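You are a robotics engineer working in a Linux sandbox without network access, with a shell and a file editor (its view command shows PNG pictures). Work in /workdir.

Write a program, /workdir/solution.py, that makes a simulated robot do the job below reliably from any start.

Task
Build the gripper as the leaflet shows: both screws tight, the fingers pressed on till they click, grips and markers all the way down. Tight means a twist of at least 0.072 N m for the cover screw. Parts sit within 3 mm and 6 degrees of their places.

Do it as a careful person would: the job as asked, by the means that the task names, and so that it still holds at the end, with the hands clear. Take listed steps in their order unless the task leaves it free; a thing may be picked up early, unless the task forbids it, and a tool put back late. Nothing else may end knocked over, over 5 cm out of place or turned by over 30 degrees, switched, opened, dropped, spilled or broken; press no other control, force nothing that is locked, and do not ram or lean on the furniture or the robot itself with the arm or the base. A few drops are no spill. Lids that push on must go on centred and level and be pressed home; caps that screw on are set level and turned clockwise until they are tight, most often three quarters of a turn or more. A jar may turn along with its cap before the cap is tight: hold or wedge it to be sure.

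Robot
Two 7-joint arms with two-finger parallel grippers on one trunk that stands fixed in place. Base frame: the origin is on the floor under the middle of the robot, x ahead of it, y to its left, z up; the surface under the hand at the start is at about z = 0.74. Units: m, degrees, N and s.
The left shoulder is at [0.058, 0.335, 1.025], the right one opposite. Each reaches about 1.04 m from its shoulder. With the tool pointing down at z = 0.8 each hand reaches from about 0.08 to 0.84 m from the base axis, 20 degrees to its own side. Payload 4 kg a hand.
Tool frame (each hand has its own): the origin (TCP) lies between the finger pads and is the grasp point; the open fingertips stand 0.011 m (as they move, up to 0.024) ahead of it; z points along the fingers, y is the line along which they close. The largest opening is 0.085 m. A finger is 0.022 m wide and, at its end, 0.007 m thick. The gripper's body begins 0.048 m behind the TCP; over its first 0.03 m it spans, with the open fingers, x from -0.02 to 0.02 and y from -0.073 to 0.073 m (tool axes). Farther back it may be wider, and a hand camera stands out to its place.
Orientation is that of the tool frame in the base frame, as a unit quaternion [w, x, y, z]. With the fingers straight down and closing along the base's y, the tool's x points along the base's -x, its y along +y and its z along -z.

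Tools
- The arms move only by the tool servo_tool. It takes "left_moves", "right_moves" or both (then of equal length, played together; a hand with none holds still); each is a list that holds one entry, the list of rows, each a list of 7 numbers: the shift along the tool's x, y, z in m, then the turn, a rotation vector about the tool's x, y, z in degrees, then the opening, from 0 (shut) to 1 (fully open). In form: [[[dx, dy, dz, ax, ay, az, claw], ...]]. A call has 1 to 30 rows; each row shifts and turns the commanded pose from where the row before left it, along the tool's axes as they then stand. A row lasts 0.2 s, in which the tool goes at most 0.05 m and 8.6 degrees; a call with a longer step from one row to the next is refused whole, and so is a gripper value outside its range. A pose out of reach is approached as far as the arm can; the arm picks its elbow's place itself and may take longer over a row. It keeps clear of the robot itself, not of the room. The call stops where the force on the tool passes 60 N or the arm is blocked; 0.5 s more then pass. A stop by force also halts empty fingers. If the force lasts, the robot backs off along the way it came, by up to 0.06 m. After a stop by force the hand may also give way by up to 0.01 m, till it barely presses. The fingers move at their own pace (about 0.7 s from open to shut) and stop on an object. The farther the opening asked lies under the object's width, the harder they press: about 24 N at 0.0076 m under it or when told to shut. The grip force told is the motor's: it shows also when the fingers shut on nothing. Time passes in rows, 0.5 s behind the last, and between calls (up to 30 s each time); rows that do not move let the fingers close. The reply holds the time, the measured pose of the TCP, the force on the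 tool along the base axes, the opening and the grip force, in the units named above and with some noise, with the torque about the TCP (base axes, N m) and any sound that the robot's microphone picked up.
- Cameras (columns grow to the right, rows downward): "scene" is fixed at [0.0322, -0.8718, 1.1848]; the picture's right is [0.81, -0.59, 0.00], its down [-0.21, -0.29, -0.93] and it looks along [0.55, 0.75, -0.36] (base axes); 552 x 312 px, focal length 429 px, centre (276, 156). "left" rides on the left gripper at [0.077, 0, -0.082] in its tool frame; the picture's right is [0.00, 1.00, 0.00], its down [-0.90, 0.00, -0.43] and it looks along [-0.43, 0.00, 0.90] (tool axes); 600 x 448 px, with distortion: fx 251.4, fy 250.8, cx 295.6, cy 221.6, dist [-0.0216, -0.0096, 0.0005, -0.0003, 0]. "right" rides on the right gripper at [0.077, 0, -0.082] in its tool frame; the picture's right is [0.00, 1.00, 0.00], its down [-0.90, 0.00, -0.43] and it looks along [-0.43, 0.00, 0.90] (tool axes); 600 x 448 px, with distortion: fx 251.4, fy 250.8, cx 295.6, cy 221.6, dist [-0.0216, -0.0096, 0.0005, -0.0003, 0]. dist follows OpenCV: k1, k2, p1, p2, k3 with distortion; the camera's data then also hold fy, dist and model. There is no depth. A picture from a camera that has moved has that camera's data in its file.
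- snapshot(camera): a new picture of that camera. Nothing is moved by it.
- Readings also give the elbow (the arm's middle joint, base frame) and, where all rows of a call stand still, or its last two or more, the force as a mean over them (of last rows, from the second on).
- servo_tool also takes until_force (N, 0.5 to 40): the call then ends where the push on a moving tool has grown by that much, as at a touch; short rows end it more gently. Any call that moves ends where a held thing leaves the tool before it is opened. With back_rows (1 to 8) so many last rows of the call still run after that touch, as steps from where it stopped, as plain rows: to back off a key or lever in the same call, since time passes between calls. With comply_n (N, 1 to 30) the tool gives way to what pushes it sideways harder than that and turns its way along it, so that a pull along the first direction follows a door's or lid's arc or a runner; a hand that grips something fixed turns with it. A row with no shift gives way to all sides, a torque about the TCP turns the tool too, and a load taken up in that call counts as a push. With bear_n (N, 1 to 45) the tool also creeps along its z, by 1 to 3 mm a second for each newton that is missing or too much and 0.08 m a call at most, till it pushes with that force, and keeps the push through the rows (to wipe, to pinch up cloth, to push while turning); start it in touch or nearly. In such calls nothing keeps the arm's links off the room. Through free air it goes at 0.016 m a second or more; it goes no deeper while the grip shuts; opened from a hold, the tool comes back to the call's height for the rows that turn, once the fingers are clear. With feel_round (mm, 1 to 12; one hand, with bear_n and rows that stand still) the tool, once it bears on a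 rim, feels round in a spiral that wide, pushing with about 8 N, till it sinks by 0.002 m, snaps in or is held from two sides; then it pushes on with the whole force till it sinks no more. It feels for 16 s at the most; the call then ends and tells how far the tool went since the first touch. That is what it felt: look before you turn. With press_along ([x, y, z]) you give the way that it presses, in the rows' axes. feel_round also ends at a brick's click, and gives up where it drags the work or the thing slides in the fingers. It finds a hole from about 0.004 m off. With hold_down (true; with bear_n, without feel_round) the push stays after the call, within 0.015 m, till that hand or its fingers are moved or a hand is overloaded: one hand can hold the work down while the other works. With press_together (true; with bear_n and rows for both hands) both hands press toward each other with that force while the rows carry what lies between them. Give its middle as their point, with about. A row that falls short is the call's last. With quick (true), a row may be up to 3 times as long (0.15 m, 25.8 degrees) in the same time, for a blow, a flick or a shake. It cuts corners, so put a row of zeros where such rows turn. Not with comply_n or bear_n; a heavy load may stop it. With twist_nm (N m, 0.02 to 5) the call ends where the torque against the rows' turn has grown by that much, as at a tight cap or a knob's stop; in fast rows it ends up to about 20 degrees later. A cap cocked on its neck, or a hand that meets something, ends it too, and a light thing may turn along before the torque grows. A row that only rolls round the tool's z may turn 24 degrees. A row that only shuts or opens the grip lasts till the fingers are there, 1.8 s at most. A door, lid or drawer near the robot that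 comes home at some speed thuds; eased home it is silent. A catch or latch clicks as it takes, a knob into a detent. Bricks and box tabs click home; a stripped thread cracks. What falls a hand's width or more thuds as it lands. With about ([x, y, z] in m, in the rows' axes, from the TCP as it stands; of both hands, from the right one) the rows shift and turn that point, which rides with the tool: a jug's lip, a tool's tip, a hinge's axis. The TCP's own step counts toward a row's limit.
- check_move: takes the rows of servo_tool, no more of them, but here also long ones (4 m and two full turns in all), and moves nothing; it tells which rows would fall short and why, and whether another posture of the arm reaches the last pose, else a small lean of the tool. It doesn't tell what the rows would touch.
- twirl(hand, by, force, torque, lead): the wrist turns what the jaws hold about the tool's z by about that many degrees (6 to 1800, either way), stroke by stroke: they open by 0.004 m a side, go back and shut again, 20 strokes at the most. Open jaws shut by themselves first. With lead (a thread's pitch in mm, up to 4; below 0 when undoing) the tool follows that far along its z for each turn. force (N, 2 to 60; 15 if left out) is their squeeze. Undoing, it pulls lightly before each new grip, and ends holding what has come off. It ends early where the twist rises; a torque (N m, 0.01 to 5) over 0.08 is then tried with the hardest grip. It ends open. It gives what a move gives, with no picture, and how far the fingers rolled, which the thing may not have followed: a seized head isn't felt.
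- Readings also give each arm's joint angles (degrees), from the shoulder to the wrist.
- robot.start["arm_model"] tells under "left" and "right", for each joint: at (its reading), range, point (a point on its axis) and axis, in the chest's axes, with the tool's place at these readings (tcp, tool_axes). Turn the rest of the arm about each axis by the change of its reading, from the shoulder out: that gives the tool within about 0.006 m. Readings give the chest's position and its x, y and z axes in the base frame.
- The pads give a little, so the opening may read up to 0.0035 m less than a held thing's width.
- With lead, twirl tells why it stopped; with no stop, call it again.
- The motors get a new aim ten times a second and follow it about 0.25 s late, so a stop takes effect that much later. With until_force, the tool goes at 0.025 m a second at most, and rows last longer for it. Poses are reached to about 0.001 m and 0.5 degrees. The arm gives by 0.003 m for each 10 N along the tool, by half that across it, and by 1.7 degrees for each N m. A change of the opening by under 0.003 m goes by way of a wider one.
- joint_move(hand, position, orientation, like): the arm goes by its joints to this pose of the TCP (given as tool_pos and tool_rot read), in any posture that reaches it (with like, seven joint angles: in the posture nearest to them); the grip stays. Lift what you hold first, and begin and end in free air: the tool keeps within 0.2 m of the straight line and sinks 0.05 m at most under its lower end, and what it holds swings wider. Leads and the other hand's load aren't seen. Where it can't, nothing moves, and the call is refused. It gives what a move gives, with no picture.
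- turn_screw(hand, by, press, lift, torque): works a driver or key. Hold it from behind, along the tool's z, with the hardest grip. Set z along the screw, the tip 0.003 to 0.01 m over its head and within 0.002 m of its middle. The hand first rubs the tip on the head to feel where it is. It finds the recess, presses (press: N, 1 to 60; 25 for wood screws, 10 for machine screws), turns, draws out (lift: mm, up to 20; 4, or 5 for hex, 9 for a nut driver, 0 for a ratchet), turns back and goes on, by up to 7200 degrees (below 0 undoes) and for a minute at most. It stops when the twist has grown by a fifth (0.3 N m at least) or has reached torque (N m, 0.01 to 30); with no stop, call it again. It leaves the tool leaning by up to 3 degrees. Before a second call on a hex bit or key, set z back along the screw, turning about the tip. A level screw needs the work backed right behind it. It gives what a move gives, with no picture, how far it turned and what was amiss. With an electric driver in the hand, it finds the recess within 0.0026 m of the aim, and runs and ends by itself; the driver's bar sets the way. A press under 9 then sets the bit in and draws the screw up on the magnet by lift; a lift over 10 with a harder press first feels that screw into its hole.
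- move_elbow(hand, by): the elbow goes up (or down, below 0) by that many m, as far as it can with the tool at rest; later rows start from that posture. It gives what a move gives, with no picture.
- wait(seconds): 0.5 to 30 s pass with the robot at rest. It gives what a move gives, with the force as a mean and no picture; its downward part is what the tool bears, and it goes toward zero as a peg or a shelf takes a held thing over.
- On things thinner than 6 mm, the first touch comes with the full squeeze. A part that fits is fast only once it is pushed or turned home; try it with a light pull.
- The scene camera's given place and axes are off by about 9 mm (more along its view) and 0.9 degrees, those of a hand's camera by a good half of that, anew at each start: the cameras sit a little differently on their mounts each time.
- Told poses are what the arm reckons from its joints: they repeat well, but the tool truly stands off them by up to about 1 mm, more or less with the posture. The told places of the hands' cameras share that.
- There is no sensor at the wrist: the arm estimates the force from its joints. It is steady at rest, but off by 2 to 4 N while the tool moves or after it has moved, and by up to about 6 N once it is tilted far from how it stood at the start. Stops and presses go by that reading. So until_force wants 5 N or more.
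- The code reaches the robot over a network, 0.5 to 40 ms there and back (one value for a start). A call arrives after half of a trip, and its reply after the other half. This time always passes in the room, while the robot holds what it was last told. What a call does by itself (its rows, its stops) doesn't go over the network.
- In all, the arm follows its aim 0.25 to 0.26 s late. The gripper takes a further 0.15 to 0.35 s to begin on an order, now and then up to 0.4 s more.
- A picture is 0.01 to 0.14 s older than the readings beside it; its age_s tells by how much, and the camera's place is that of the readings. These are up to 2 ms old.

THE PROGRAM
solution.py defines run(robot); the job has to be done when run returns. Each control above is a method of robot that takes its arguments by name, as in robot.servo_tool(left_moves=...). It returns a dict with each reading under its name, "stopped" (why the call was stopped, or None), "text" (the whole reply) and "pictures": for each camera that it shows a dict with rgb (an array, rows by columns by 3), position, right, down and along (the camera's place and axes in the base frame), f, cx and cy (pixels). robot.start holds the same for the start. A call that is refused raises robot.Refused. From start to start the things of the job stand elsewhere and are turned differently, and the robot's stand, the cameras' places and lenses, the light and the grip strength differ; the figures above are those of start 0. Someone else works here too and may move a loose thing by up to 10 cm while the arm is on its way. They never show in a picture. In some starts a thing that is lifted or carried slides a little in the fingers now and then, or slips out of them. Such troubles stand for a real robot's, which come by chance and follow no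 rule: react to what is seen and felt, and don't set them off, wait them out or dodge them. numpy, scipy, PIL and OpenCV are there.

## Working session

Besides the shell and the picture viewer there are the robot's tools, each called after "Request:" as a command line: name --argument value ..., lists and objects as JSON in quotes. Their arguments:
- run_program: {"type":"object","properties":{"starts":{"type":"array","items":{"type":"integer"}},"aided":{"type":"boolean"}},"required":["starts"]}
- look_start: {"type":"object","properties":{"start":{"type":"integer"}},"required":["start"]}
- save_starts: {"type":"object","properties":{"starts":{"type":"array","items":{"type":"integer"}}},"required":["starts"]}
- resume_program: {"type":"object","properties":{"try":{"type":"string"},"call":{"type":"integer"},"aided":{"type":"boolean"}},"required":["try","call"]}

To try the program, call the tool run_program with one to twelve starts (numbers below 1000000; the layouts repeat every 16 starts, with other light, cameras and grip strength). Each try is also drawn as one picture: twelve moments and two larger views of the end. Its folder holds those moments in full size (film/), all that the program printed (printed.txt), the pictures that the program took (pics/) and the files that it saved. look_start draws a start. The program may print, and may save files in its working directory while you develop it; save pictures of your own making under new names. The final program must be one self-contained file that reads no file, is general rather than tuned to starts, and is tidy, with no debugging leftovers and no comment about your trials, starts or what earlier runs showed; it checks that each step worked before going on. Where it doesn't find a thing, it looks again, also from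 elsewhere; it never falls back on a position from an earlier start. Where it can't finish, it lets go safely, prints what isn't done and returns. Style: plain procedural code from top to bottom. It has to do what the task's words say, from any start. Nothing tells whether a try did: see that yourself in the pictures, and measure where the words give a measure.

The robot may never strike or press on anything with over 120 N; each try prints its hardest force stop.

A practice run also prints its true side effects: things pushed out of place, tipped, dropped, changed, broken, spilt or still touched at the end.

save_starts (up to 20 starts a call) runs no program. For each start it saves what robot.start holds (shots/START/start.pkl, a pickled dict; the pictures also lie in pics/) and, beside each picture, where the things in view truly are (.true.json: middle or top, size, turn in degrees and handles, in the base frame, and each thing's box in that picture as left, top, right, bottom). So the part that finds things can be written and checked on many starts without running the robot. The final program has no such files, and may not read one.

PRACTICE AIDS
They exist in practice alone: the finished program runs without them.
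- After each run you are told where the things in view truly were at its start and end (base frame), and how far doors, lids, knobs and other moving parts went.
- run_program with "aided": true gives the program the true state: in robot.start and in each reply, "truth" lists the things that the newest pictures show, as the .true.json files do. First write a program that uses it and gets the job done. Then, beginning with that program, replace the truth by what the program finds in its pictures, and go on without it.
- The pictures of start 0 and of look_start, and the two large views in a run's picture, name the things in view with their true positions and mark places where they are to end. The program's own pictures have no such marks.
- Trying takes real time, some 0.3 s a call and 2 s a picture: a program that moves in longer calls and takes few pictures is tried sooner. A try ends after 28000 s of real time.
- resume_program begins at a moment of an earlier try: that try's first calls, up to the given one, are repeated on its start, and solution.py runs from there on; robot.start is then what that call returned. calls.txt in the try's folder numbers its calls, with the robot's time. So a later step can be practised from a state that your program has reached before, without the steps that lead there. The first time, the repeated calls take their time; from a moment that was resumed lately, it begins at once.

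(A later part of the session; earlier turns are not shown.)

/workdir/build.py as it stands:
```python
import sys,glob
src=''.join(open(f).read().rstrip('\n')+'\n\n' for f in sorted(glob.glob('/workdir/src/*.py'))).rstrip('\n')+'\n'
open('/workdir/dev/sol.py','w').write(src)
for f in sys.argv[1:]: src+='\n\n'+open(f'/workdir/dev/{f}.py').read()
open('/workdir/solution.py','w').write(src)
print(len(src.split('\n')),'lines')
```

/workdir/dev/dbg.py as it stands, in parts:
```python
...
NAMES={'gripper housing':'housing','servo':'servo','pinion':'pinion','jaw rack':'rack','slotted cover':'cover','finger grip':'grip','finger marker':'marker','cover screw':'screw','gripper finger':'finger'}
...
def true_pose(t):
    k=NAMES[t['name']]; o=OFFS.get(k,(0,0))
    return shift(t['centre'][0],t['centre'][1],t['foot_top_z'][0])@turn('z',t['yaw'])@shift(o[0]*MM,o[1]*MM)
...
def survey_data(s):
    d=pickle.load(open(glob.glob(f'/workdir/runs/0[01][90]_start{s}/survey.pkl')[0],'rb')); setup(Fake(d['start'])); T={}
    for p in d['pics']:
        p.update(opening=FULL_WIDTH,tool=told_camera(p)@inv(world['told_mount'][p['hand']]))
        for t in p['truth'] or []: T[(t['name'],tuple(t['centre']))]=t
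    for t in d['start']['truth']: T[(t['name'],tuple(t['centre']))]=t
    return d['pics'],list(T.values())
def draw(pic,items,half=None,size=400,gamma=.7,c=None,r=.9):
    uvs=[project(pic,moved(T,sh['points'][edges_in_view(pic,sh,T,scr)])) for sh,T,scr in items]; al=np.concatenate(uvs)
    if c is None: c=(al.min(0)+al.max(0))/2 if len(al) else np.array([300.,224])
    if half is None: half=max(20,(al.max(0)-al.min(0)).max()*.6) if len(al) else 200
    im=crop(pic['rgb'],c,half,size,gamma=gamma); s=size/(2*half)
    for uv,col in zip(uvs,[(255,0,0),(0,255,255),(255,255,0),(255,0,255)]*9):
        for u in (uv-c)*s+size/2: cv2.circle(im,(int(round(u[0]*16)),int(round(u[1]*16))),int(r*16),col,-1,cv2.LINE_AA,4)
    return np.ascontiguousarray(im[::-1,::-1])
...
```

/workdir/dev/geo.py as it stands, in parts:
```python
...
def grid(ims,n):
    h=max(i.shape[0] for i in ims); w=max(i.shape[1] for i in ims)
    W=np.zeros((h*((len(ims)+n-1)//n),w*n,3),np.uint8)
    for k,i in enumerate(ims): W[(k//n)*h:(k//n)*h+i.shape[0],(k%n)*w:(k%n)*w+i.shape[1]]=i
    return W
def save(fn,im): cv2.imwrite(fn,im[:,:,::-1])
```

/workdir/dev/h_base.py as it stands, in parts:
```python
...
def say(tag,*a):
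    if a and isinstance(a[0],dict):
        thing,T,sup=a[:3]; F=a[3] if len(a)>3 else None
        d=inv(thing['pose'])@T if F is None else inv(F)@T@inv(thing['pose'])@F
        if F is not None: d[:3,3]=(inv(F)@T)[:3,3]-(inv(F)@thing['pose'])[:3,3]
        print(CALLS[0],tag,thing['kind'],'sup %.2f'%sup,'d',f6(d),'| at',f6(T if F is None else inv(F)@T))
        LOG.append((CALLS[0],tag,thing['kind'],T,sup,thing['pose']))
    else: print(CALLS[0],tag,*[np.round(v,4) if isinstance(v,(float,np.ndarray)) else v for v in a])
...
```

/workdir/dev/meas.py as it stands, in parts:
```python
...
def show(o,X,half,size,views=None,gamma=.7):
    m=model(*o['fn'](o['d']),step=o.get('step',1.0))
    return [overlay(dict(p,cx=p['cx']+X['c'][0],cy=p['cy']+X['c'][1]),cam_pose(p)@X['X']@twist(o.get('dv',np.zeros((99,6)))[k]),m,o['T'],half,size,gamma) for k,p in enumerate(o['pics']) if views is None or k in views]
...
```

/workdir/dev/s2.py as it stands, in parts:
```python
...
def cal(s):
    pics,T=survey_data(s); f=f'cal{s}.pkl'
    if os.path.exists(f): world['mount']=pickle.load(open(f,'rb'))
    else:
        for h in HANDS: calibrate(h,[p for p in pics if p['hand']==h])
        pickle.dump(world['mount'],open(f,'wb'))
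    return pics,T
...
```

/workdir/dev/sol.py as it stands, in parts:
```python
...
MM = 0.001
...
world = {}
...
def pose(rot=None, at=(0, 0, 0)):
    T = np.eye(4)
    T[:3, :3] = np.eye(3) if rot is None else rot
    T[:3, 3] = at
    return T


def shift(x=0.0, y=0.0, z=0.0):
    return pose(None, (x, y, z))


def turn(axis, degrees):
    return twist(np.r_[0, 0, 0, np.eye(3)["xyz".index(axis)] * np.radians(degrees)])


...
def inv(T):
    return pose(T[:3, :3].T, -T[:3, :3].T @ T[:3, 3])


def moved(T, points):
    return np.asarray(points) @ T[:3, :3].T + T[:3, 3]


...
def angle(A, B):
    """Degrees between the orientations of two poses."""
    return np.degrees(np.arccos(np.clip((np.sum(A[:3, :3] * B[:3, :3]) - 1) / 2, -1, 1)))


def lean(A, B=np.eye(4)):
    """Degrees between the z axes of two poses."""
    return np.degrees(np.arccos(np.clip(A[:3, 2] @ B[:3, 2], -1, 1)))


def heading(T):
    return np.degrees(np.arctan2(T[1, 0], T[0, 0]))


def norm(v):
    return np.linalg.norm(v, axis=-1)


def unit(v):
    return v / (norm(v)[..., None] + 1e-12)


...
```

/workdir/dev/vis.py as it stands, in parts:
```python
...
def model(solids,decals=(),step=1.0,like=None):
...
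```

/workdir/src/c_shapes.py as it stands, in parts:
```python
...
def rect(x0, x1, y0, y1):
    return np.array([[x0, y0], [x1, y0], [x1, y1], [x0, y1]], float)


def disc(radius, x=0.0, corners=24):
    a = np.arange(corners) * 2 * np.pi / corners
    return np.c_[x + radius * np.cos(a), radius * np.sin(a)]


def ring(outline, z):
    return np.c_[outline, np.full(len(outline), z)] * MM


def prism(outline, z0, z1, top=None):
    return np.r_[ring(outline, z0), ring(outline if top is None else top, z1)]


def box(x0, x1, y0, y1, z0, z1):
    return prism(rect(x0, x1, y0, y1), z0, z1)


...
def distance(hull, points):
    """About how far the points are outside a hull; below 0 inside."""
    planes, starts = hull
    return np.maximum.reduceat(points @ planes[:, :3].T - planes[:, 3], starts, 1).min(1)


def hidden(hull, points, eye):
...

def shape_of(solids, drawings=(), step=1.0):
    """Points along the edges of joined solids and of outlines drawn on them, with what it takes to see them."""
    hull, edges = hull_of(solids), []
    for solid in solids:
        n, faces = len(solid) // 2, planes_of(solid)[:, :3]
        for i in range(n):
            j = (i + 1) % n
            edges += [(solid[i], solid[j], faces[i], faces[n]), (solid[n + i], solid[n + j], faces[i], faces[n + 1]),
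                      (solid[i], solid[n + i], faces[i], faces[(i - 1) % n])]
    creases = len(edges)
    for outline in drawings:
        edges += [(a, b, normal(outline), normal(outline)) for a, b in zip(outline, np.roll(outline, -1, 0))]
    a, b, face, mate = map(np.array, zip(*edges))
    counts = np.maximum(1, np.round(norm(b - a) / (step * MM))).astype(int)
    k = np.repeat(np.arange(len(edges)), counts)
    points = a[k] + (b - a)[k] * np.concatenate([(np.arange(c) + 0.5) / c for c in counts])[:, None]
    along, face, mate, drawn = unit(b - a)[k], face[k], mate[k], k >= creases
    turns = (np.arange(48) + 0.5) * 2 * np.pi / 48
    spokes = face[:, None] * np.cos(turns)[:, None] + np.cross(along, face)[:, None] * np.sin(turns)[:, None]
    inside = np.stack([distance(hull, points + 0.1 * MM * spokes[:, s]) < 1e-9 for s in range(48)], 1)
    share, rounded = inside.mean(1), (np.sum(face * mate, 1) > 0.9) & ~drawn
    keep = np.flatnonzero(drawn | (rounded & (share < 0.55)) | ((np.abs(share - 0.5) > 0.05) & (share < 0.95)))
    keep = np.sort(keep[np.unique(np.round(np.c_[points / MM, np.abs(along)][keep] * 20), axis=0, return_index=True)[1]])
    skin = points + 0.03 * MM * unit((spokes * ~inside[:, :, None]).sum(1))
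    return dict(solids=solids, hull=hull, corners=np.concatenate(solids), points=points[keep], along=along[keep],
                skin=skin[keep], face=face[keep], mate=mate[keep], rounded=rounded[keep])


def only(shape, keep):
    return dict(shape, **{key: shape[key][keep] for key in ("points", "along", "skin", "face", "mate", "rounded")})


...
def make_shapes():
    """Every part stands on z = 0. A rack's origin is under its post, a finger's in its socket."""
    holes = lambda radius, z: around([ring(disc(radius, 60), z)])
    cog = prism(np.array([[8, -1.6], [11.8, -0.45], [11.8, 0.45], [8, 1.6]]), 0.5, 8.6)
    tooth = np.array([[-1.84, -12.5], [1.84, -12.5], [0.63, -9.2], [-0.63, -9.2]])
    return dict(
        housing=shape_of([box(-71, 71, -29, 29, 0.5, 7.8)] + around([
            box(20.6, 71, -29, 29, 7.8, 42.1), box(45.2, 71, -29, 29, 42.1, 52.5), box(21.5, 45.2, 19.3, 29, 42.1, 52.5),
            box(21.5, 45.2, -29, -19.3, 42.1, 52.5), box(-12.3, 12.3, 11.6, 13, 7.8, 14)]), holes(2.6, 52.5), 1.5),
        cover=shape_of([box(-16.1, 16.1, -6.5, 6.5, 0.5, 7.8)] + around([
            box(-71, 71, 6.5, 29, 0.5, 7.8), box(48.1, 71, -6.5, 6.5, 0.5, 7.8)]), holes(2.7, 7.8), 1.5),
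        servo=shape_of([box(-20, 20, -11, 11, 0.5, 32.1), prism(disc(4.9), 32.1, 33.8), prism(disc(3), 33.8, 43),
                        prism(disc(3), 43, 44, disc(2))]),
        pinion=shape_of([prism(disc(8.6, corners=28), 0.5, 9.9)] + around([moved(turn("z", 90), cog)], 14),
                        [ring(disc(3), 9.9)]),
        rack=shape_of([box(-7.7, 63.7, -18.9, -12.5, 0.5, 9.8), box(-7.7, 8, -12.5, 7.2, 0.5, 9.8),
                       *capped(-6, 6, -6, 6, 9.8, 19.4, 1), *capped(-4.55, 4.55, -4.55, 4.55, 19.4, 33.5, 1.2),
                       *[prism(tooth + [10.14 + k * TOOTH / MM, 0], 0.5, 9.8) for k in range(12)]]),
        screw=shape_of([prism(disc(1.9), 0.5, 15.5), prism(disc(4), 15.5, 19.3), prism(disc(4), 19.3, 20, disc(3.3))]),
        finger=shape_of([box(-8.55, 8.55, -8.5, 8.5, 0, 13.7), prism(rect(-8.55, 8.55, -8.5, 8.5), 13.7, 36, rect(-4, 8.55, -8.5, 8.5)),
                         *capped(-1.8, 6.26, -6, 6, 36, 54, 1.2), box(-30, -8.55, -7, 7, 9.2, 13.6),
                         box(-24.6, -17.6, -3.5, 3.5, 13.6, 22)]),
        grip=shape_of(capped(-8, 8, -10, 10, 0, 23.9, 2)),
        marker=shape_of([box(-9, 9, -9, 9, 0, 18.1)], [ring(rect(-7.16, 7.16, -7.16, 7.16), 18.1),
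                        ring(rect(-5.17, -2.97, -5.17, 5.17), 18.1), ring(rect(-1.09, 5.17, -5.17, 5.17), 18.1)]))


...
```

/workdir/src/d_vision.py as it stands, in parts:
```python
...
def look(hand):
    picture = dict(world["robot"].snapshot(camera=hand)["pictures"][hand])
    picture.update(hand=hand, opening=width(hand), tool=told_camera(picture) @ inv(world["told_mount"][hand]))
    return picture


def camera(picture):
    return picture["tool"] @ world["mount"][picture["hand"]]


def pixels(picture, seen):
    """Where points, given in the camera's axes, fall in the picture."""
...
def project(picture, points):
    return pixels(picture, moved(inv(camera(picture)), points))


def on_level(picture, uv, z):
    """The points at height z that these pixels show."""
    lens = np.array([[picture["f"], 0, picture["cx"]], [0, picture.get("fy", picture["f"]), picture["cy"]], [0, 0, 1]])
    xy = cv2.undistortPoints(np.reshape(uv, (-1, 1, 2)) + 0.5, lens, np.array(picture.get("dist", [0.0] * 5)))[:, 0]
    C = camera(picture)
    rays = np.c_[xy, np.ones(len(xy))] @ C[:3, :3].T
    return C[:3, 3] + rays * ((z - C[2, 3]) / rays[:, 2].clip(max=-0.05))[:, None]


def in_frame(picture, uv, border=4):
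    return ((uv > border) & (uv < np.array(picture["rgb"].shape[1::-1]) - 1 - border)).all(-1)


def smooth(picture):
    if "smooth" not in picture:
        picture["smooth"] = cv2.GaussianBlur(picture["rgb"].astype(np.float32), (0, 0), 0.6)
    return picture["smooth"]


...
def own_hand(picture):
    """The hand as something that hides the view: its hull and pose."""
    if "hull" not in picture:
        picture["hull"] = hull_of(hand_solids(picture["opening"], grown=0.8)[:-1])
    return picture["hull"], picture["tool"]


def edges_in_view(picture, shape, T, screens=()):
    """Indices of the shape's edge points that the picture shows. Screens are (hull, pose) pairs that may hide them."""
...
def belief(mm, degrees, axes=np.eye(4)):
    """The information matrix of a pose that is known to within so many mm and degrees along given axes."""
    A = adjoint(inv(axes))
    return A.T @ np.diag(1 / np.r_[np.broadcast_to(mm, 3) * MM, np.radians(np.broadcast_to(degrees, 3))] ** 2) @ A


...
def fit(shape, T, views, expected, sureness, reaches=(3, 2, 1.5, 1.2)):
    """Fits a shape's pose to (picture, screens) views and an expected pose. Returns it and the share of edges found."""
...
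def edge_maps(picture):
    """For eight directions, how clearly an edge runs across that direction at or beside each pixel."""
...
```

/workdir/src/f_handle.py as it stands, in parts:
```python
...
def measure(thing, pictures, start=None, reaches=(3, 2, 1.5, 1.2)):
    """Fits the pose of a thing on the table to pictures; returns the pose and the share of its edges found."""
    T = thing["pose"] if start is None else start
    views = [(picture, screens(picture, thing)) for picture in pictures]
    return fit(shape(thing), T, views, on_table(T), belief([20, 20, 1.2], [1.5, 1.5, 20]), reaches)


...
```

View /workdir/v/a.png

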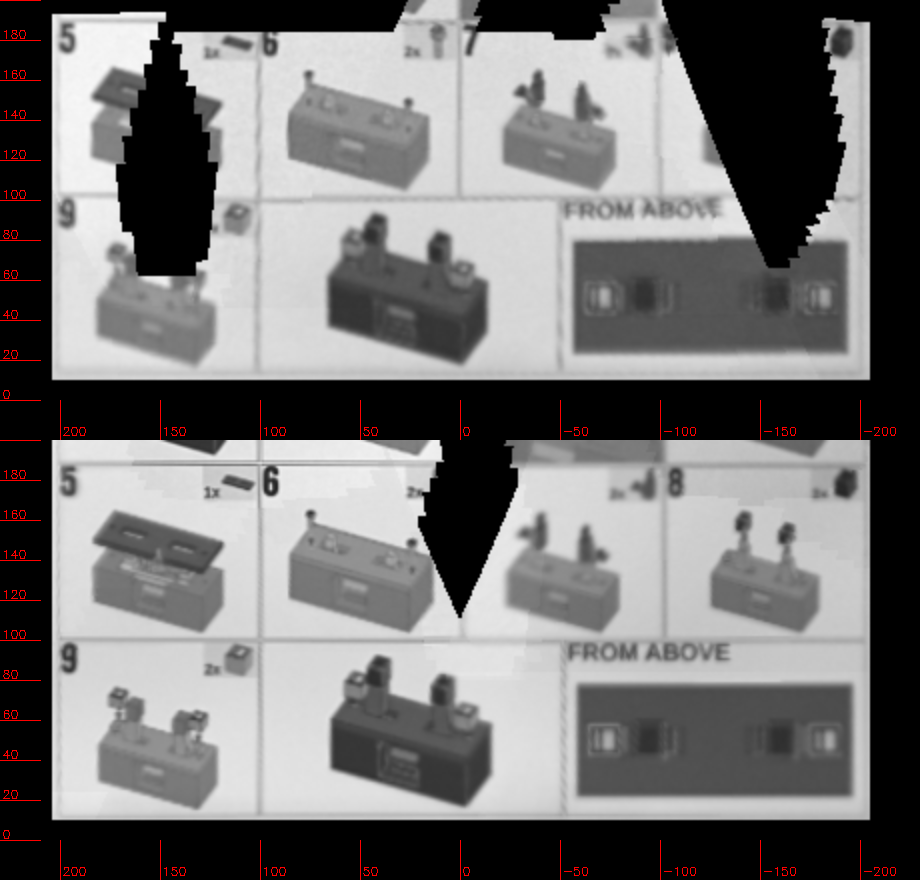

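```bash
cd /workdir && python - <<'E'
import re
p='src/c_shapes.py'; s=open(p).read()
s=s.replace('''    tooth = np.array([[-1.84, -12.5], [1.84, -12.5], [0.63, -9.2], [-0.63, -9.2]])
    return dict(
''','''    tooth = np.array([[-1.84, -12.5], [1.84, -12.5], [0.63, -9.2], [-0.63, -9.2]])
    page = turn("y", -60)
    rod = lambda x0, x1, r0, r1: moved(shift(z=0.0105) @ turn("y", 94), prism(disc(r0, corners=16), x0, x1, disc(r1, corners=16)))
    return dict(
        leaflet=dict(shape_of([prism(np.array([[0, 0], [195, 0], [153, 265]]), -210, 210)[:, [0, 2, 1]]],
                              [moved(page, ring(rect(22.5, 78.5, -195, -57.5), 0.1))], 4),
                     probes=moved(page, ring([(v, u) for v in (32, 69) for u in (-126, -66, -186, -96, -156)], 0))),
        screwdriver=dict(shape_of([rod(-101, -58, 13, 15.5), rod(-58, -9, 15.5, 10.5), rod(-9, 101, 3, 3)], step=2),
                         probes=ring([(x, y) for x in (-55, -15, -93, -35, -75) for y in (-5, 5)], 14)),
        block=shape_of([box(-40, 40, -15.75, 15.75, 0.5, 14.5)], step=1.5),
''')
s=s.replace('''    skin = points + 0.03 * MM * unit((spokes * ~inside[:, :, None]).sum(1))
    return dict(solids=solids, hull=hull, corners=np.concatenate(solids), points=points[keep], along=along[keep],
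                skin=skin[keep], face=face[keep], mate=mate[keep], rounded=rounded[keep])
''','''    skin = points + 0.03 * MM * unit((spokes * ~inside[:, :, None]).sum(1))
    return dict(solids=solids, hull=hull, corners=np.concatenate(solids), points=points[keep], along=along[keep],
                skin=skin[keep], face=face[keep], mate=mate[keep], rounded=rounded[keep], probes=probes_in(solids, hull))
''')
s=s.replace('''def shape_of(solids''','''def probes_in(solids, hull):
    """A dozen points spread through a shape's inside, the first of them in its bulk."""
    corners = np.concatenate(solids)
    points = np.stack(np.meshgrid(*np.linspace(corners.min(0), corners.max(0), 21).T), -1).reshape(-1, 3)
    depth = -distance(hull, points)
    chosen = [points[depth.argmax()]]
    points = points[depth >= min(2.5 * MM, 0.4 * depth.max())]
    while len(chosen) < 12:
        chosen.append(points[norm(points[:, None] - chosen).min(1).argmax()])
    return np.array(chosen)


def shape_of(solids''')
s=s.replace('prism(disc(1.9), 0.5, 15.5), prism(disc(4), 15.5, 19.3), prism(disc(4), 19.3, 20, disc(3.3))','prism(disc(2), 0.3, 15.7), prism(disc(4.3), 15.7, 19.3), prism(disc(4.3), 19.3, 20, disc(3.6))')
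open(p,'w').write(s)
p='src/d_vision.py'; s=open(p).read()
s=s.replace('''def on_level(picture, uv, z):
    """The points at height z that these pixels show."""
    lens = np.array([[picture["f"], 0, picture["cx"]], [0, picture.get("fy", picture["f"]), picture["cy"]], [0, 0, 1]])
    xy = cv2.undistortPoints(np.reshape(uv, (-1, 1, 2)) + 0.5, lens, np.array(picture.get("dist", [0.0] * 5)))[:, 0]
    C = camera(picture)
    rays = np.c_[xy, np.ones(len(xy))] @ C[:3, :3].T
    return C[:3, 3] + rays * ((z - C[2, 3]) / rays[:, 2].clip(max=-0.05))[:, None]
''','''def rays(picture, uv):
    """The lines of sight of these pixels, in the camera's axes."""
    lens = np.array([[picture["f"], 0, picture["cx"]], [0, picture.get("fy", picture["f"]), picture["cy"]], [0, 0, 1]])
    xy = cv2.undistortPoints(np.reshape(uv, (-1, 1, 2)) + 0.5, lens, np.array(picture.get("dist", [0.0] * 5)))[:, 0]
    return np.c_[xy, np.ones(len(xy))]


def on_level(picture, uv, z):
    """The points at height z that these pixels show."""
    C = camera(picture)
    sight = rays(picture, uv) @ C[:3, :3].T
    return C[:3, 3] + sight * ((z - C[2, 3]) / sight[:, 2].clip(max=-0.05))[:, None]
''')
open(p,'w').write(s)
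E
cat > src/e_find.py <<'E'

# ---------------------------------------------------------------- finding things on the table

# hue from and to, saturation from and to, brightness (as a share of the ground's) from and to
COLOURS = dict(dark=(0, 360, 0, 0.35, 0, 0.62), pale=(0, 360, 0, 0.26, 0.36, 9), blue=(205, 232, 0.45, 1, 0, 9),
               purple=(240, 310, 0.18, 1, 0, 9), orange=(12, 34, 0.5, 1, 0, 9), brass=(34, 70, 0.42, 1, 0, 9),
               wood=(25, 46, 0.28, 0.6, 0.6, 9), red=(-25, 14, 0.3, 1, 0, 9))
UNSEEN = -1

# how many there are, in how many ways round each looks the same, and its colours; the largest come first
KINDS = dict(leaflet=(1, 1, "blue"), housing=(1, 2, "dark"), cover=(1, 2, "blue"), screwdriver=(1, 1, "dark red"),
             block=(1, 2, "wood"), servo=(1, 2, "purple pale"), finger=(2, 1, "orange"), pinion=(1, 14, "brass dark"),
             grip=(2, 2, "dark"), rack=(2, 1, "pale"), marker=(2, 4, "pale dark"), screw=(2, 12, "pale dark"))


def shape(thing):
    return thing.get("whole") or world["shapes"][thing["kind"]]


def middle(thing):
    corners = shape(thing)["corners"]
    return moved(thing["pose"], (corners.min(0) + corners.max(0)) / 2)


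def apart(things, *but):
    return [thing for thing in things if not any(thing is one for one in but)]


def screens(picture, spot, *but):
    """What can hide a spot in a picture: the hand, what it holds, and the things near by."""
    found = [own_hand(picture)]
    if picture["load"] and apart([picture["load"]], *but):
        found.append((shape(picture["load"])["hull"], picture["tool"] @ picture["load"]["in_hand"]))
    return found + [(shape(thing)["hull"], thing["pose"]) for thing in apart(world["things"], *but)
                    if norm(middle(thing) - spot) < 0.07 + np.abs(shape(thing)["corners"]).max()]


def covered(picture, hull, T):
    """The pixels in which a hull hides what lies beyond it."""
    rows, columns = picture["rgb"].shape[:2]
    uv = np.stack(np.meshgrid(np.arange(1.5, columns, 4), np.arange(1.5, rows, 4)), -1)
    M = inv(T) @ camera(picture)
    mask = hidden(hull, moved(M, rays(picture, uv) * 0.3), M[:3, 3]).reshape(uv.shape[:2]).astype(np.uint8)
    return cv2.dilate(cv2.resize(mask, (columns, rows), interpolation=cv2.INTER_NEAREST), np.ones((11, 11))) > 0


def colour_map(picture):
    """For each pixel: 0 on wide plain ground, UNSEEN behind the hand, else a bit for each of the COLOURS that fits."""
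    if "colours" not in picture:
        image, hand = cv2.GaussianBlur(picture["rgb"].astype(np.float32), (0, 0), 1.0), covered(picture, *own_hand(picture))
        du, dv = (cv2.Sobel(image, cv2.CV_32F, k, 1 - k) / 8 for k in (1, 0))
        slope = np.sqrt((du ** 2 + dv ** 2).sum(2)) / (image.mean(2) / 255 + 0.25)
        calm = (slope < max(6.0, 3 * np.median(slope[~hand]))) & ~hand
        count, patch, stats, _ = cv2.connectedComponentsWithStats(calm.astype(np.uint8), connectivity=4)
        tint = np.array([np.bincount(patch.ravel(), image[..., k].ravel(), count) for k in range(3)]).T / stats[:, 4:] + 1
        area, light = stats[:, 4] * (np.arange(count) > 0), np.percentile(image[~hand].max(1), 65)
        hue, strength, _ = cv2.cvtColor(tint[None].astype(np.float32), cv2.COLOR_RGB2HSV)[0].T
        wide = (area > 5000) & (strength < np.where(hue < 60, 0.3, 0.46)) & (tint.max(1) > 0.58 * light)
        ground = wide | (area > 250) & (np.abs(np.log(tint[:, None] / tint[wide])).max(2) < 0.1).any(1)
        hue, strength, bright = cv2.split(cv2.cvtColor(smooth(picture), cv2.COLOR_RGB2HSV))
        bits = np.full(hue.shape, 1 << len(COLOURS), np.int16)
        for k, (h0, h1, s0, s1, b0, b1) in enumerate(COLOURS.values()):
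            bits[((hue - h0) % 360 <= h1 - h0) & (strength >= s0) & (strength <= s1) & (bright >= b0 * light) & (bright <= b1 * light)] |= 1 << k
        bits[cv2.dilate(ground[patch].astype(np.uint8), np.ones((3, 3))) > 0] = 0
        bits[hand] = UNSEEN
        picture["colours"] = bits
    return picture["colours"]


def unexplained(picture, *but):
    """The colour map without the things that are known."""
    blot = np.zeros(picture["rgb"].shape[:2], np.uint8)
    for thing in apart(world["things"], *but):
        for solid in shape(thing)["solids"]:
            points = moved(thing["pose"], solid if len(solid) > 6 else (solid[:, None] + (solid - solid[:, None]) * np.linspace(0, 1, 12)[:, None, None, None]).reshape(-1, 3))
            seen = moved(inv(camera(picture)), points)
            seen = seen[norm(seen[:, :2]) < 1.7 * seen[:, 2]]
            if len(seen) > 2:
                cv2.fillConvexPoly(blot, cv2.convexHull(np.round(pixels(picture, seen)).astype(np.int32)), 1)
    return np.where(cv2.dilate(blot, np.ones((5, 5))) > 0, UNSEEN, colour_map(picture))


def showing(maps, points, bits):
    """For each point, in how many of the (picture, colour map) pairs it shows one of these colours, and how many show it."""
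    yes, seen = np.zeros(len(points)), np.zeros(len(points))
    for picture, colours in maps:
        near = np.flatnonzero(norm(points - camera(picture)[:3, 3]) < 0.5)
        uv = project(picture, points[near])
        inside = in_frame(picture, uv, 1)
        found = colours[tuple(np.round(uv[inside]).astype(int).T[::-1])]
        seen[near[inside]] += found != UNSEEN
        yes[near[inside]] += (found != UNSEEN) & (found & bits > 0)
    return yes, seen


def table_grid(low, high, z, step=0.002):
    return np.stack(np.meshgrid(np.arange(low[0], high[0], step), np.arange(low[1], high[1], step), [z], indexing="ij"), -1)[:, :, 0]


def best_views(maps, spot, most=4):
    """The pictures that show a spot best."""
    clear = [picture for picture, _ in maps if showing([(picture, colour_map(picture))], spot[None], 0)[1][0]]
    return sorted(clear, key=lambda picture: norm(camera(picture)[:3, 3] - spot))[:most]


def edge_match(pictures, model, T, shifts):
    """How well a shape's edges match the pictures at each of several shifts from a pose."""
    total, count = np.zeros(len(shifts)), 8
    for picture in pictures:
        k = edges_in_view(picture, model, T, [own_hand(picture)])
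        points = moved(T, model["points"][k])
        along = project(picture, points + 1e-4 * model["along"][k] @ T[:3, :3].T) - project(picture, points)
        direction = np.round(np.arctan2(along[:, 0], -along[:, 1]) * 8 / np.pi).astype(int) % 8
        maps, uv = edge_maps(picture), np.round(project(picture, points + shifts[:, None])).astype(int)
        total += maps[direction, uv[..., 1].clip(0, maps.shape[1] - 1), uv[..., 0].clip(0, maps.shape[2] - 1)].sum(1)
        count += len(k)
    return total / count


def guesses(kind, rest, maps, low, high):
    """Poses, with their rating, at which a kind of thing resting in one way fits the pictures' colours and edges."""
    model, (_, turns, colours) = world["shapes"][kind], KINDS[kind]
    bits = [1 << list(COLOURS).index(colour) for colour in colours.split()]
    probes, found = moved(rest, model["probes"]), []
    cells = table_grid(low, high, world["table"] + probes[0, 2]).reshape(-1, 3)
    yes, seen = showing(maps, cells, sum(bits))
    cells = cells[(yes > 0.7 * seen) & (seen >= min(2, (len(maps) + 1) // 2))]
    cells = cells[np.max([showing(maps, cells + step, bits[0])[0] for step in np.r_[np.eye(3), -np.eye(3)] * 0.006], 0) > 0]
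    sparse = only(model, slice(None, None, 1 + len(model["points"]) // 220))
    span = 360 / turns if lean(rest) < 1 else 360
    reach = min(0.08, norm((moved(rest, model["corners"]) - probes[0])[:, :2]).max())
    for yaw in np.linspace(0, span, int(np.ceil(np.radians(span) * reach / 0.0035)), endpoint=False):
        spots, misses, spokes = cells, np.zeros(len(cells)), moved(turn("z", yaw), probes - probes[0])
        for spoke in spokes[1:]:
            yes, seen = showing(maps, spots + spoke, sum(bits))
            misses = misses + 1 - (yes + 0.3) / (seen + 0.5) / 0.95
            spots, misses = spots[misses < 2.6], misses[misses < 2.6]
        tiles = np.unique(np.round(spots / 0.06), axis=0, return_inverse=True)[1].ravel()
        for tile in np.unique(tiles):
            group = spots[tiles == tile]
            T = shift(*group.mean(0)) @ turn("z", yaw) @ shift(*-probes[0]) @ rest
            match = edge_match(best_views(maps, group.mean(0)), sparse, T, group - group.mean(0)) - 0.04 * misses[tiles == tile]
            found.append((match.max(), shift(*group[match.argmax()] - group.mean(0)) @ T))
    return found


def level(thing, T):
    """The pose that a thing would have if it rested level on the table."""
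    rest = thing["rest"]
    at = T @ inv(rest)
    return shift(at[0, 3], at[1, 3], world["table"]) @ turn("z", heading(at)) @ rest


def measure(thing, pictures, start=None, reaches=(3, 2, 1.5, 1.2)):
    """Fits the pose of a thing on the table to pictures; returns the pose and the share of its edges found."""
    T = thing["pose"] if start is None else start
    views = [(picture, screens(picture, T[:3, 3], thing)) for picture in pictures]
    return fit(shape(thing), T, views, level(thing, T), belief([20, 20, 1.2], [1.5, 1.5, 20], inv(thing["rest"])), reaches)


def find(kind, pictures, low, high, rests=(np.eye(4),)):
    """The likeliest new thing of a kind within a patch of the table, or None."""
    maps = [(picture, unexplained(picture)) for picture in pictures]
    options = [(match, T, rest) for rest in rests for match, T in guesses(kind, rest, maps, low, high)]
    tried, best = [], None
    for match, T, rest in sorted(options, key=lambda option: -option[0]):
        if len(tried) < 6 and all(norm(T[:3, 3] - S[:3, 3]) > 0.008 or angle(S, T) > 100 / KINDS[kind][1] ** -0.5 for S in tried):
            tried.append(T)
            thing = dict(kind=kind, pose=T, rest=rest)
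            thing["pose"], support = measure(thing, best_views(maps, moved(T, shape(thing)["probes"][0])))
            thing["rating"] = (match + support) / 2
            say("guess", thing, match, support)
            if best is None or thing["rating"] > best["rating"]:
                best = thing
    return best
E
sed -i 's/picture.update(hand=hand, opening=width(hand),/picture.update(hand=hand, opening=width(hand), load=world["held"][hand],/' src/d_vision.py
mv src/f_handle.py dev/f_handle_old.py; python build.py; cd dev; sed -i 's/p.update(opening=FULL_WIDTH,/p.update(opening=FULL_WIDTH,load=None,/' dbg.py
cat > s6.py <<'E'
from s2 import cal
from dbg import *
G=[]
sol.say=lambda tag,thing,m,s: G.append((thing,m,s))
def truth_of(T,kind):
    if kind=='leaflet': return [shift(t['centre'][0],t['centre'][1],.74)@turn('z',t['yaw']+90)@shift(-.099) for t in T if t['name']=='leaflet']
    if kind=='screwdriver': return [shift(t['centre'][0],t['centre'][1],.74)@turn('z',t['yaw']) for t in T if 'screwdriver' in t['name']]
    return [true_pose(t) for t in T if NAMES.get(t['name'])==kind]
def err(T,th):
    c=truth_of(T,th['kind'])
    if not c: return 0,0
    P=min(c,key=lambda P:norm(P[:3,3]-th['pose'][:3,3])); per=360/KINDS[th['kind']][1]
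    return norm((P[:3,3]-th['pose'][:3,3])[:2])*1e3,(heading(th['pose'])-heading(P)+per/2)%per-per/2
if __name__=='__main__':
  for s in map(int,sys.argv[1:]):
    pics,T=cal(s); out=[]; t00=time.time()
    for kind,(n,_,_) in KINDS.items():
        for k in range(n):
            G.clear(); t0=time.time(); th=find(kind,pics,(.25,-.62),(1.0,.5))
            if th is None: out.append(kind+':NONE'); continue
            world['things'].append(th); e,a=err(T,th)
            wrong=[g[0]['rating'] for g in G if err(T,g[0])[0]>12]
            out.append('%s %.2f/%.2f%s%s'%(kind[:6],th['rating'],max(wrong+[0]),' !!%.0fmm,%.0f'%(e,a) if e>4 or (abs(a)>7 and kind not in('screw','pinion')) else '',' (%.0fs)'%(time.time()-t0) if time.time()-t0>4 else ''))
    print(s,'%.0fs'%(time.time()-t00),' | '.join(out),flush=True)
    pickle.dump(world['things'],open(f'found{s}.pkl','wb'))
E
python s6.py 5
```

```text
842 lines
5 72s leafle 0.74/0.33 !!5mm,-0 (7s) | housin 0.72/0.19 (6s) | cover 0.73/0.00 | screwd 0.53/0.37 !!5mm,-0 (6s) | block 0.77/0.00 | servo 0.72/0.00 | finger 0.58/0.00 | finger 0.54/0.00 | pinion 0.45/0.00 | grip 0.66/0.21 | grip 0.60/0.21 | rack 0.57/0.31 (17s) | rack 0.34/0.31 (16s) | marker 0.69/0.33 | marker 0.66/0.33 | screw 0.65/0.39 | screw 0.55/0.39
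```

```bash
cd /workdir/dev && export OMP_NUM_THREADS=1 OPENBLAS_NUM_THREADS=1; (python s6.py 0 1 2 3 4 6 7 > o1.txt 2>&1 &) ; timeout 570 python s6.py 8 9 10 11 12 13 14 15 > o2.txt 2>&1; cat o1.txt o2.txt
```

```text
0 75s leafle 0.69/0.46 !!6mm,-0 (9s) | housin 0.74/0.23 (6s) | cover 0.81/0.36 | screwd 0.51/0.37 (11s) | block 0.78/0.00 | servo 0.68/0.29 | finger 0.66/0.16 | finger 0.64/0.16 | pinion 0.57/0.00 | grip 0.71/0.33 | grip 0.64/0.33 | rack 0.58/0.29 (14s) | rack 0.56/0.29 (12s) | marker 0.77/0.32 | marker 0.62/0.32 | screw 0.60/0.41 | screw 0.49/0.41
1 65s leafle 0.66/0.48 !!7mm,1 (8s) | housin 0.67/0.27 (7s) | cover 0.81/0.00 | screwd 0.54/0.36 !!8mm,2 (5s) | block 0.71/0.00 | servo 0.72/0.15 | finger 0.68/0.24 | finger 0.64/0.24 | pinion 0.51/0.00 | grip 0.71/0.24 | grip 0.68/0.24 | rack 0.57/0.34 (13s) | rack 0.43/0.34 (11s) | marker 0.66/0.32 | marker 0.60/0.32 | screw 0.59/0.39 | screw 0.54/0.39
2 72s leafle 0.60/0.42 !!6mm,0 (9s) | housin 0.72/0.22 (6s) | cover 0.82/0.21 | screwd 0.46/0.46 (7s) | block 0.75/0.00 | servo 0.73/0.26 | finger 0.66/0.00 | finger 0.65/0.00 | pinion 0.57/0.00 | grip 0.74/0.26 | grip 0.72/0.26 | rack 0.57/0.32 (15s) | rack 0.52/0.32 (13s) | marker 0.70/0.43 | marker 0.67/0.43 | screw 0.55/0.55 !!484mm,4 | screw 0.48/0.44
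3 66s leafle 0.63/0.42 !!4mm,-2 (7s) | housin 0.65/0.26 (4s) | cover 0.82/0.00 | screwd 0.51/0.38 !!5mm,-0 (5s) | block 0.73/0.00 | servo 0.65/0.15 | finger 0.60/0.00 | finger 0.57/0.00 | pinion 0.48/0.00 | grip 0.61/0.26 | grip 0.63/0.26 | rack 0.49/0.36 (16s) | rack 0.44/0.36 (14s) | marker 0.70/0.44 | marker 0.70/0.44 | screw 0.56/0.53 | screw 0.53/0.53 !!582mm,8
4 76s leafle 0.58/0.43 (8s) | housin 0.72/0.20 (6s) | cover 0.83/0.00 | screwd 0.45/0.40 !!8mm,0 (6s) | block 0.64/0.00 | servo 0.66/0.00 | finger 0.65/0.18 | finger 0.58/0.18 | pinion 0.49/0.25 | grip 0.78/0.32 | grip 0.72/0.19 | rack 0.61/0.30 (21s) | rack 0.59/0.30 (15s) | marker 0.62/0.45 | marker 0.60/0.45 | screw 0.51/0.44 | screw 0.44/0.44 !!161mm,-2
6 70s leafle 0.53/0.38 !!5mm,-1 (6s) | housin 0.67/0.21 (6s) | cover 0.73/0.00 | screwd 0.44/0.31 !!7mm,0 (7s) | block 0.70/0.00 | servo 0.64/0.09 | finger 0.57/0.00 | finger 0.52/0.00 | pinion 0.49/0.00 | grip 0.61/0.25 | grip 0.57/0.25 | rack 0.43/0.31 (14s) | rack 0.42/0.31 (16s) | marker 0.59/0.33 | marker 0.54/0.33 | screw 0.45/0.36 | screw 0.40/0.36
7 85s leafle 0.62/0.42 (9s) | housin 0.57/0.18 (9s) | cover 0.77/0.17 | screwd 0.50/0.41 !!8mm,0 (12s) | block 0.67/0.00 | servo 0.67/0.24 | finger 0.65/0.19 | finger 0.62/0.19 | pinion 0.50/0.00 | grip 0.70/0.31 | grip 0.66/0.31 | rack 0.54/0.23 (17s) | rack 0.45/0.23 (13s) | marker 0.65/0.27 | marker 0.64/0.27 | screw 0.42/0.34 | screw 0.39/0.34
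8 57s leafle 0.62/0.45 (7s) | housin 0.67/0.30 (7s) | cover 0.77/0.00 | screwd 0.54/0.40 !!5mm,-0 (6s) | block 0.75/0.00 | servo 0.73/0.25 | finger 0.60/0.00 | finger 0.49/0.00 | pinion 0.47/0.00 | grip 0.65/0.21 | grip 0.58/0.21 | rack 0.51/0.36 (9s) | rack 0.36/0.36 !!495mm,-174 (8s) | marker 0.71/0.48 | marker 0.67/0.48 !!0mm,8 | screw 0.57/0.45 | screw 0.45/0.45 !!365mm,-12
9 67s leafle 0.57/0.36 (9s) | housin 0.60/0.14 (5s) | cover 0.81/0.19 | screwd 0.52/0.32 !!6mm,-0 (6s) | block 0.70/0.00 | servo 0.68/0.17 | finger 0.63/0.16 | finger 0.61/0.00 | pinion 0.46/0.24 | grip 0.76/0.23 | grip 0.63/0.23 | rack 0.51/0.29 (12s) | rack 0.32/0.29 !!12mm,3 (13s) | marker 0.68/0.37 | marker 0.61/0.37 | screw 0.52/0.40 | screw 0.49/0.40
10 70s leafle 0.50/0.40 !!6mm,-0 (9s) | housin 0.52/0.19 (6s) | cover 0.62/0.00 | screwd 0.49/0.36 (8s) | block 0.67/0.00 | servo 0.62/0.17 | finger 0.55/0.00 | finger 0.45/0.00 | pinion 0.46/0.00 | grip 0.62/0.25 | grip 0.53/0.25 | rack 0.56/0.33 (12s) | rack 0.49/0.33 (13s) | marker 0.68/0.47 | marker 0.55/0.47 | screw 0.54/0.54 !!437mm,-5 | screw 0.49/0.43
11 71s leafle 0.66/0.33 !!5mm,0 (6s) | housin 0.74/0.23 (6s) | cover 0.81/0.21 | screwd 0.51/0.36 !!6mm,-1 (9s) | block 0.79/0.00 | servo 0.73/0.16 | finger 0.64/0.18 | finger 0.62/0.18 | pinion 0.53/0.00 | grip 0.72/0.30 | grip 0.72/0.30 | rack 0.62/0.00 (14s) | rack 0.60/0.24 (12s) | marker 0.70/0.29 | marker 0.65/0.29 | screw 0.56/0.36 | screw 0.50/0.36
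12 84s leafle 0.62/0.31 (10s) | housin 0.66/0.23 (7s) | cover 0.82/0.00 | screwd 0.50/0.34 !!6mm,1 (12s) | block 0.69/0.00 | servo 0.59/0.17 | finger 0.63/0.00 | finger 0.50/0.17 | pinion 0.46/0.30 | grip 0.76/0.36 | grip 0.69/0.36 | rack 0.57/0.31 (15s) | rack 0.55/0.31 (17s) | marker 0.71/0.35 | marker 0.66/0.35 | screw 0.58/0.43 | screw 0.51/0.43
13 65s leafle 0.60/0.43 (8s) | housin 0.70/0.23 (6s) | cover 0.82/0.38 | screwd 0.49/0.35 !!8mm,-1 (5s) | block 0.73/0.00 | servo 0.67/0.25 | finger 0.62/0.12 | finger 0.62/0.12 | pinion 0.63/0.00 | grip 0.75/0.21 | grip 0.69/0.21 | rack 0.59/0.32 (14s) | rack 0.54/0.32 (13s) | marker 0.71/0.40 | marker 0.68/0.40 | screw 0.60/0.42 | screw 0.54/0.42
14 67s leafle 0.62/0.40 !!4mm,-0 (9s) | housin 0.69/0.17 (7s) | cover 0.79/0.00 | screwd 0.57/0.37 !!5mm,-0 (6s) | block 0.74/0.00 | servo 0.64/0.00 | finger 0.61/0.00 | finger 0.60/0.00 | pinion 0.62/0.00 | grip 0.73/0.26 | grip 0.72/0.26 | rack 0.63/0.35 (13s) | rack 0.35/0.35 !!139mm,31 (10s) | marker 0.72/0.43 | marker 0.71/0.43 | screw 0.56/0.50 | screw 0.55/0.50
15 71s leafle 0.61/0.38 !!4mm,-1 (8s) | housin 0.63/0.19 (5s) | cover 0.76/0.00 | screwd 0.50/0.34 (6s) | block 0.65/0.00 | servo 0.68/0.25 | finger 0.57/0.00 | finger 0.55/0.00 | pinion 0.48/0.00 | grip 0.64/0.42 | grip 0.57/0.42 | rack 0.48/0.32 (16s) | rack 0.46/0.32 (16s) | marker 0.63/0.37 | marker 0.61/0.37 | screw 0.46/0.42 | screw 0.43/0.42
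```

```bash
cd /workdir/dev && cat > s7.py <<'E'
from s6 import *
ims=[]
for a in sys.argv[1:]:
    s,kind=a.split(':'); s=int(s); pics,T=cal(s); F=[t for t in pickle.load(open(f'found{s}.pkl','rb')) if t['kind']==kind]
    bad=max(F,key=lambda t:err(T,t)[0]); P=max(truth_of(T,kind),key=lambda P:min(norm(P[:3,3]-f['pose'][:3,3]) for f in F))
    print(s,kind,'true',P[:3,3],[t['tilt'] for t in T if NAMES.get(t['name'])==kind],'found',bad['pose'][:3,3])
    maps=[(p,None) for p in pics]
    for Q,n in ((P,2),(bad['pose'],1)):
        for p in (best_views(maps,Q[:3,3]+[0,0,.01])+[pics[0]]*2)[:n]: ims.append(draw(p,[(only(world['shapes'][kind],slice(None,None,3)),Q,[])],half=50 if kind=='rack' else 30,size=240,r=.6))
save('../v/a.png',grid(ims,6))
E
python s7.py 8:rack 9:rack 14:rack 2:screw 3:screw 4:screw 8:screw 10:screw
```

```text
8 rack true [0.75 0.29 0.74] [2, 0] found [ 0.57 -0.58  0.74]
9 rack true [ 0.36 -0.19  0.74] [0, 0] found [ 0.37 -0.18  0.74]
14 rack true [ 0.47 -0.45  0.74] [0, 0] found [ 0.51 -0.58  0.74]
2 screw true [ 0.48 -0.11  0.74] [0, 0] found [ 0.51 -0.59  0.74]
3 screw true [ 0.54 -0.01  0.74] [0, 0] found [ 0.51 -0.6   0.74]
4 screw true [ 0.58 -0.22  0.74] [0, 0] found [ 0.69 -0.45  0.74]
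8 screw true [ 0.54 -0.25  0.74] [0, 0] found [ 0.57 -0.61  0.74]
10 screw true [ 0.63 -0.18  0.74] [0, 0] found [ 0.52 -0.6   0.74]
```

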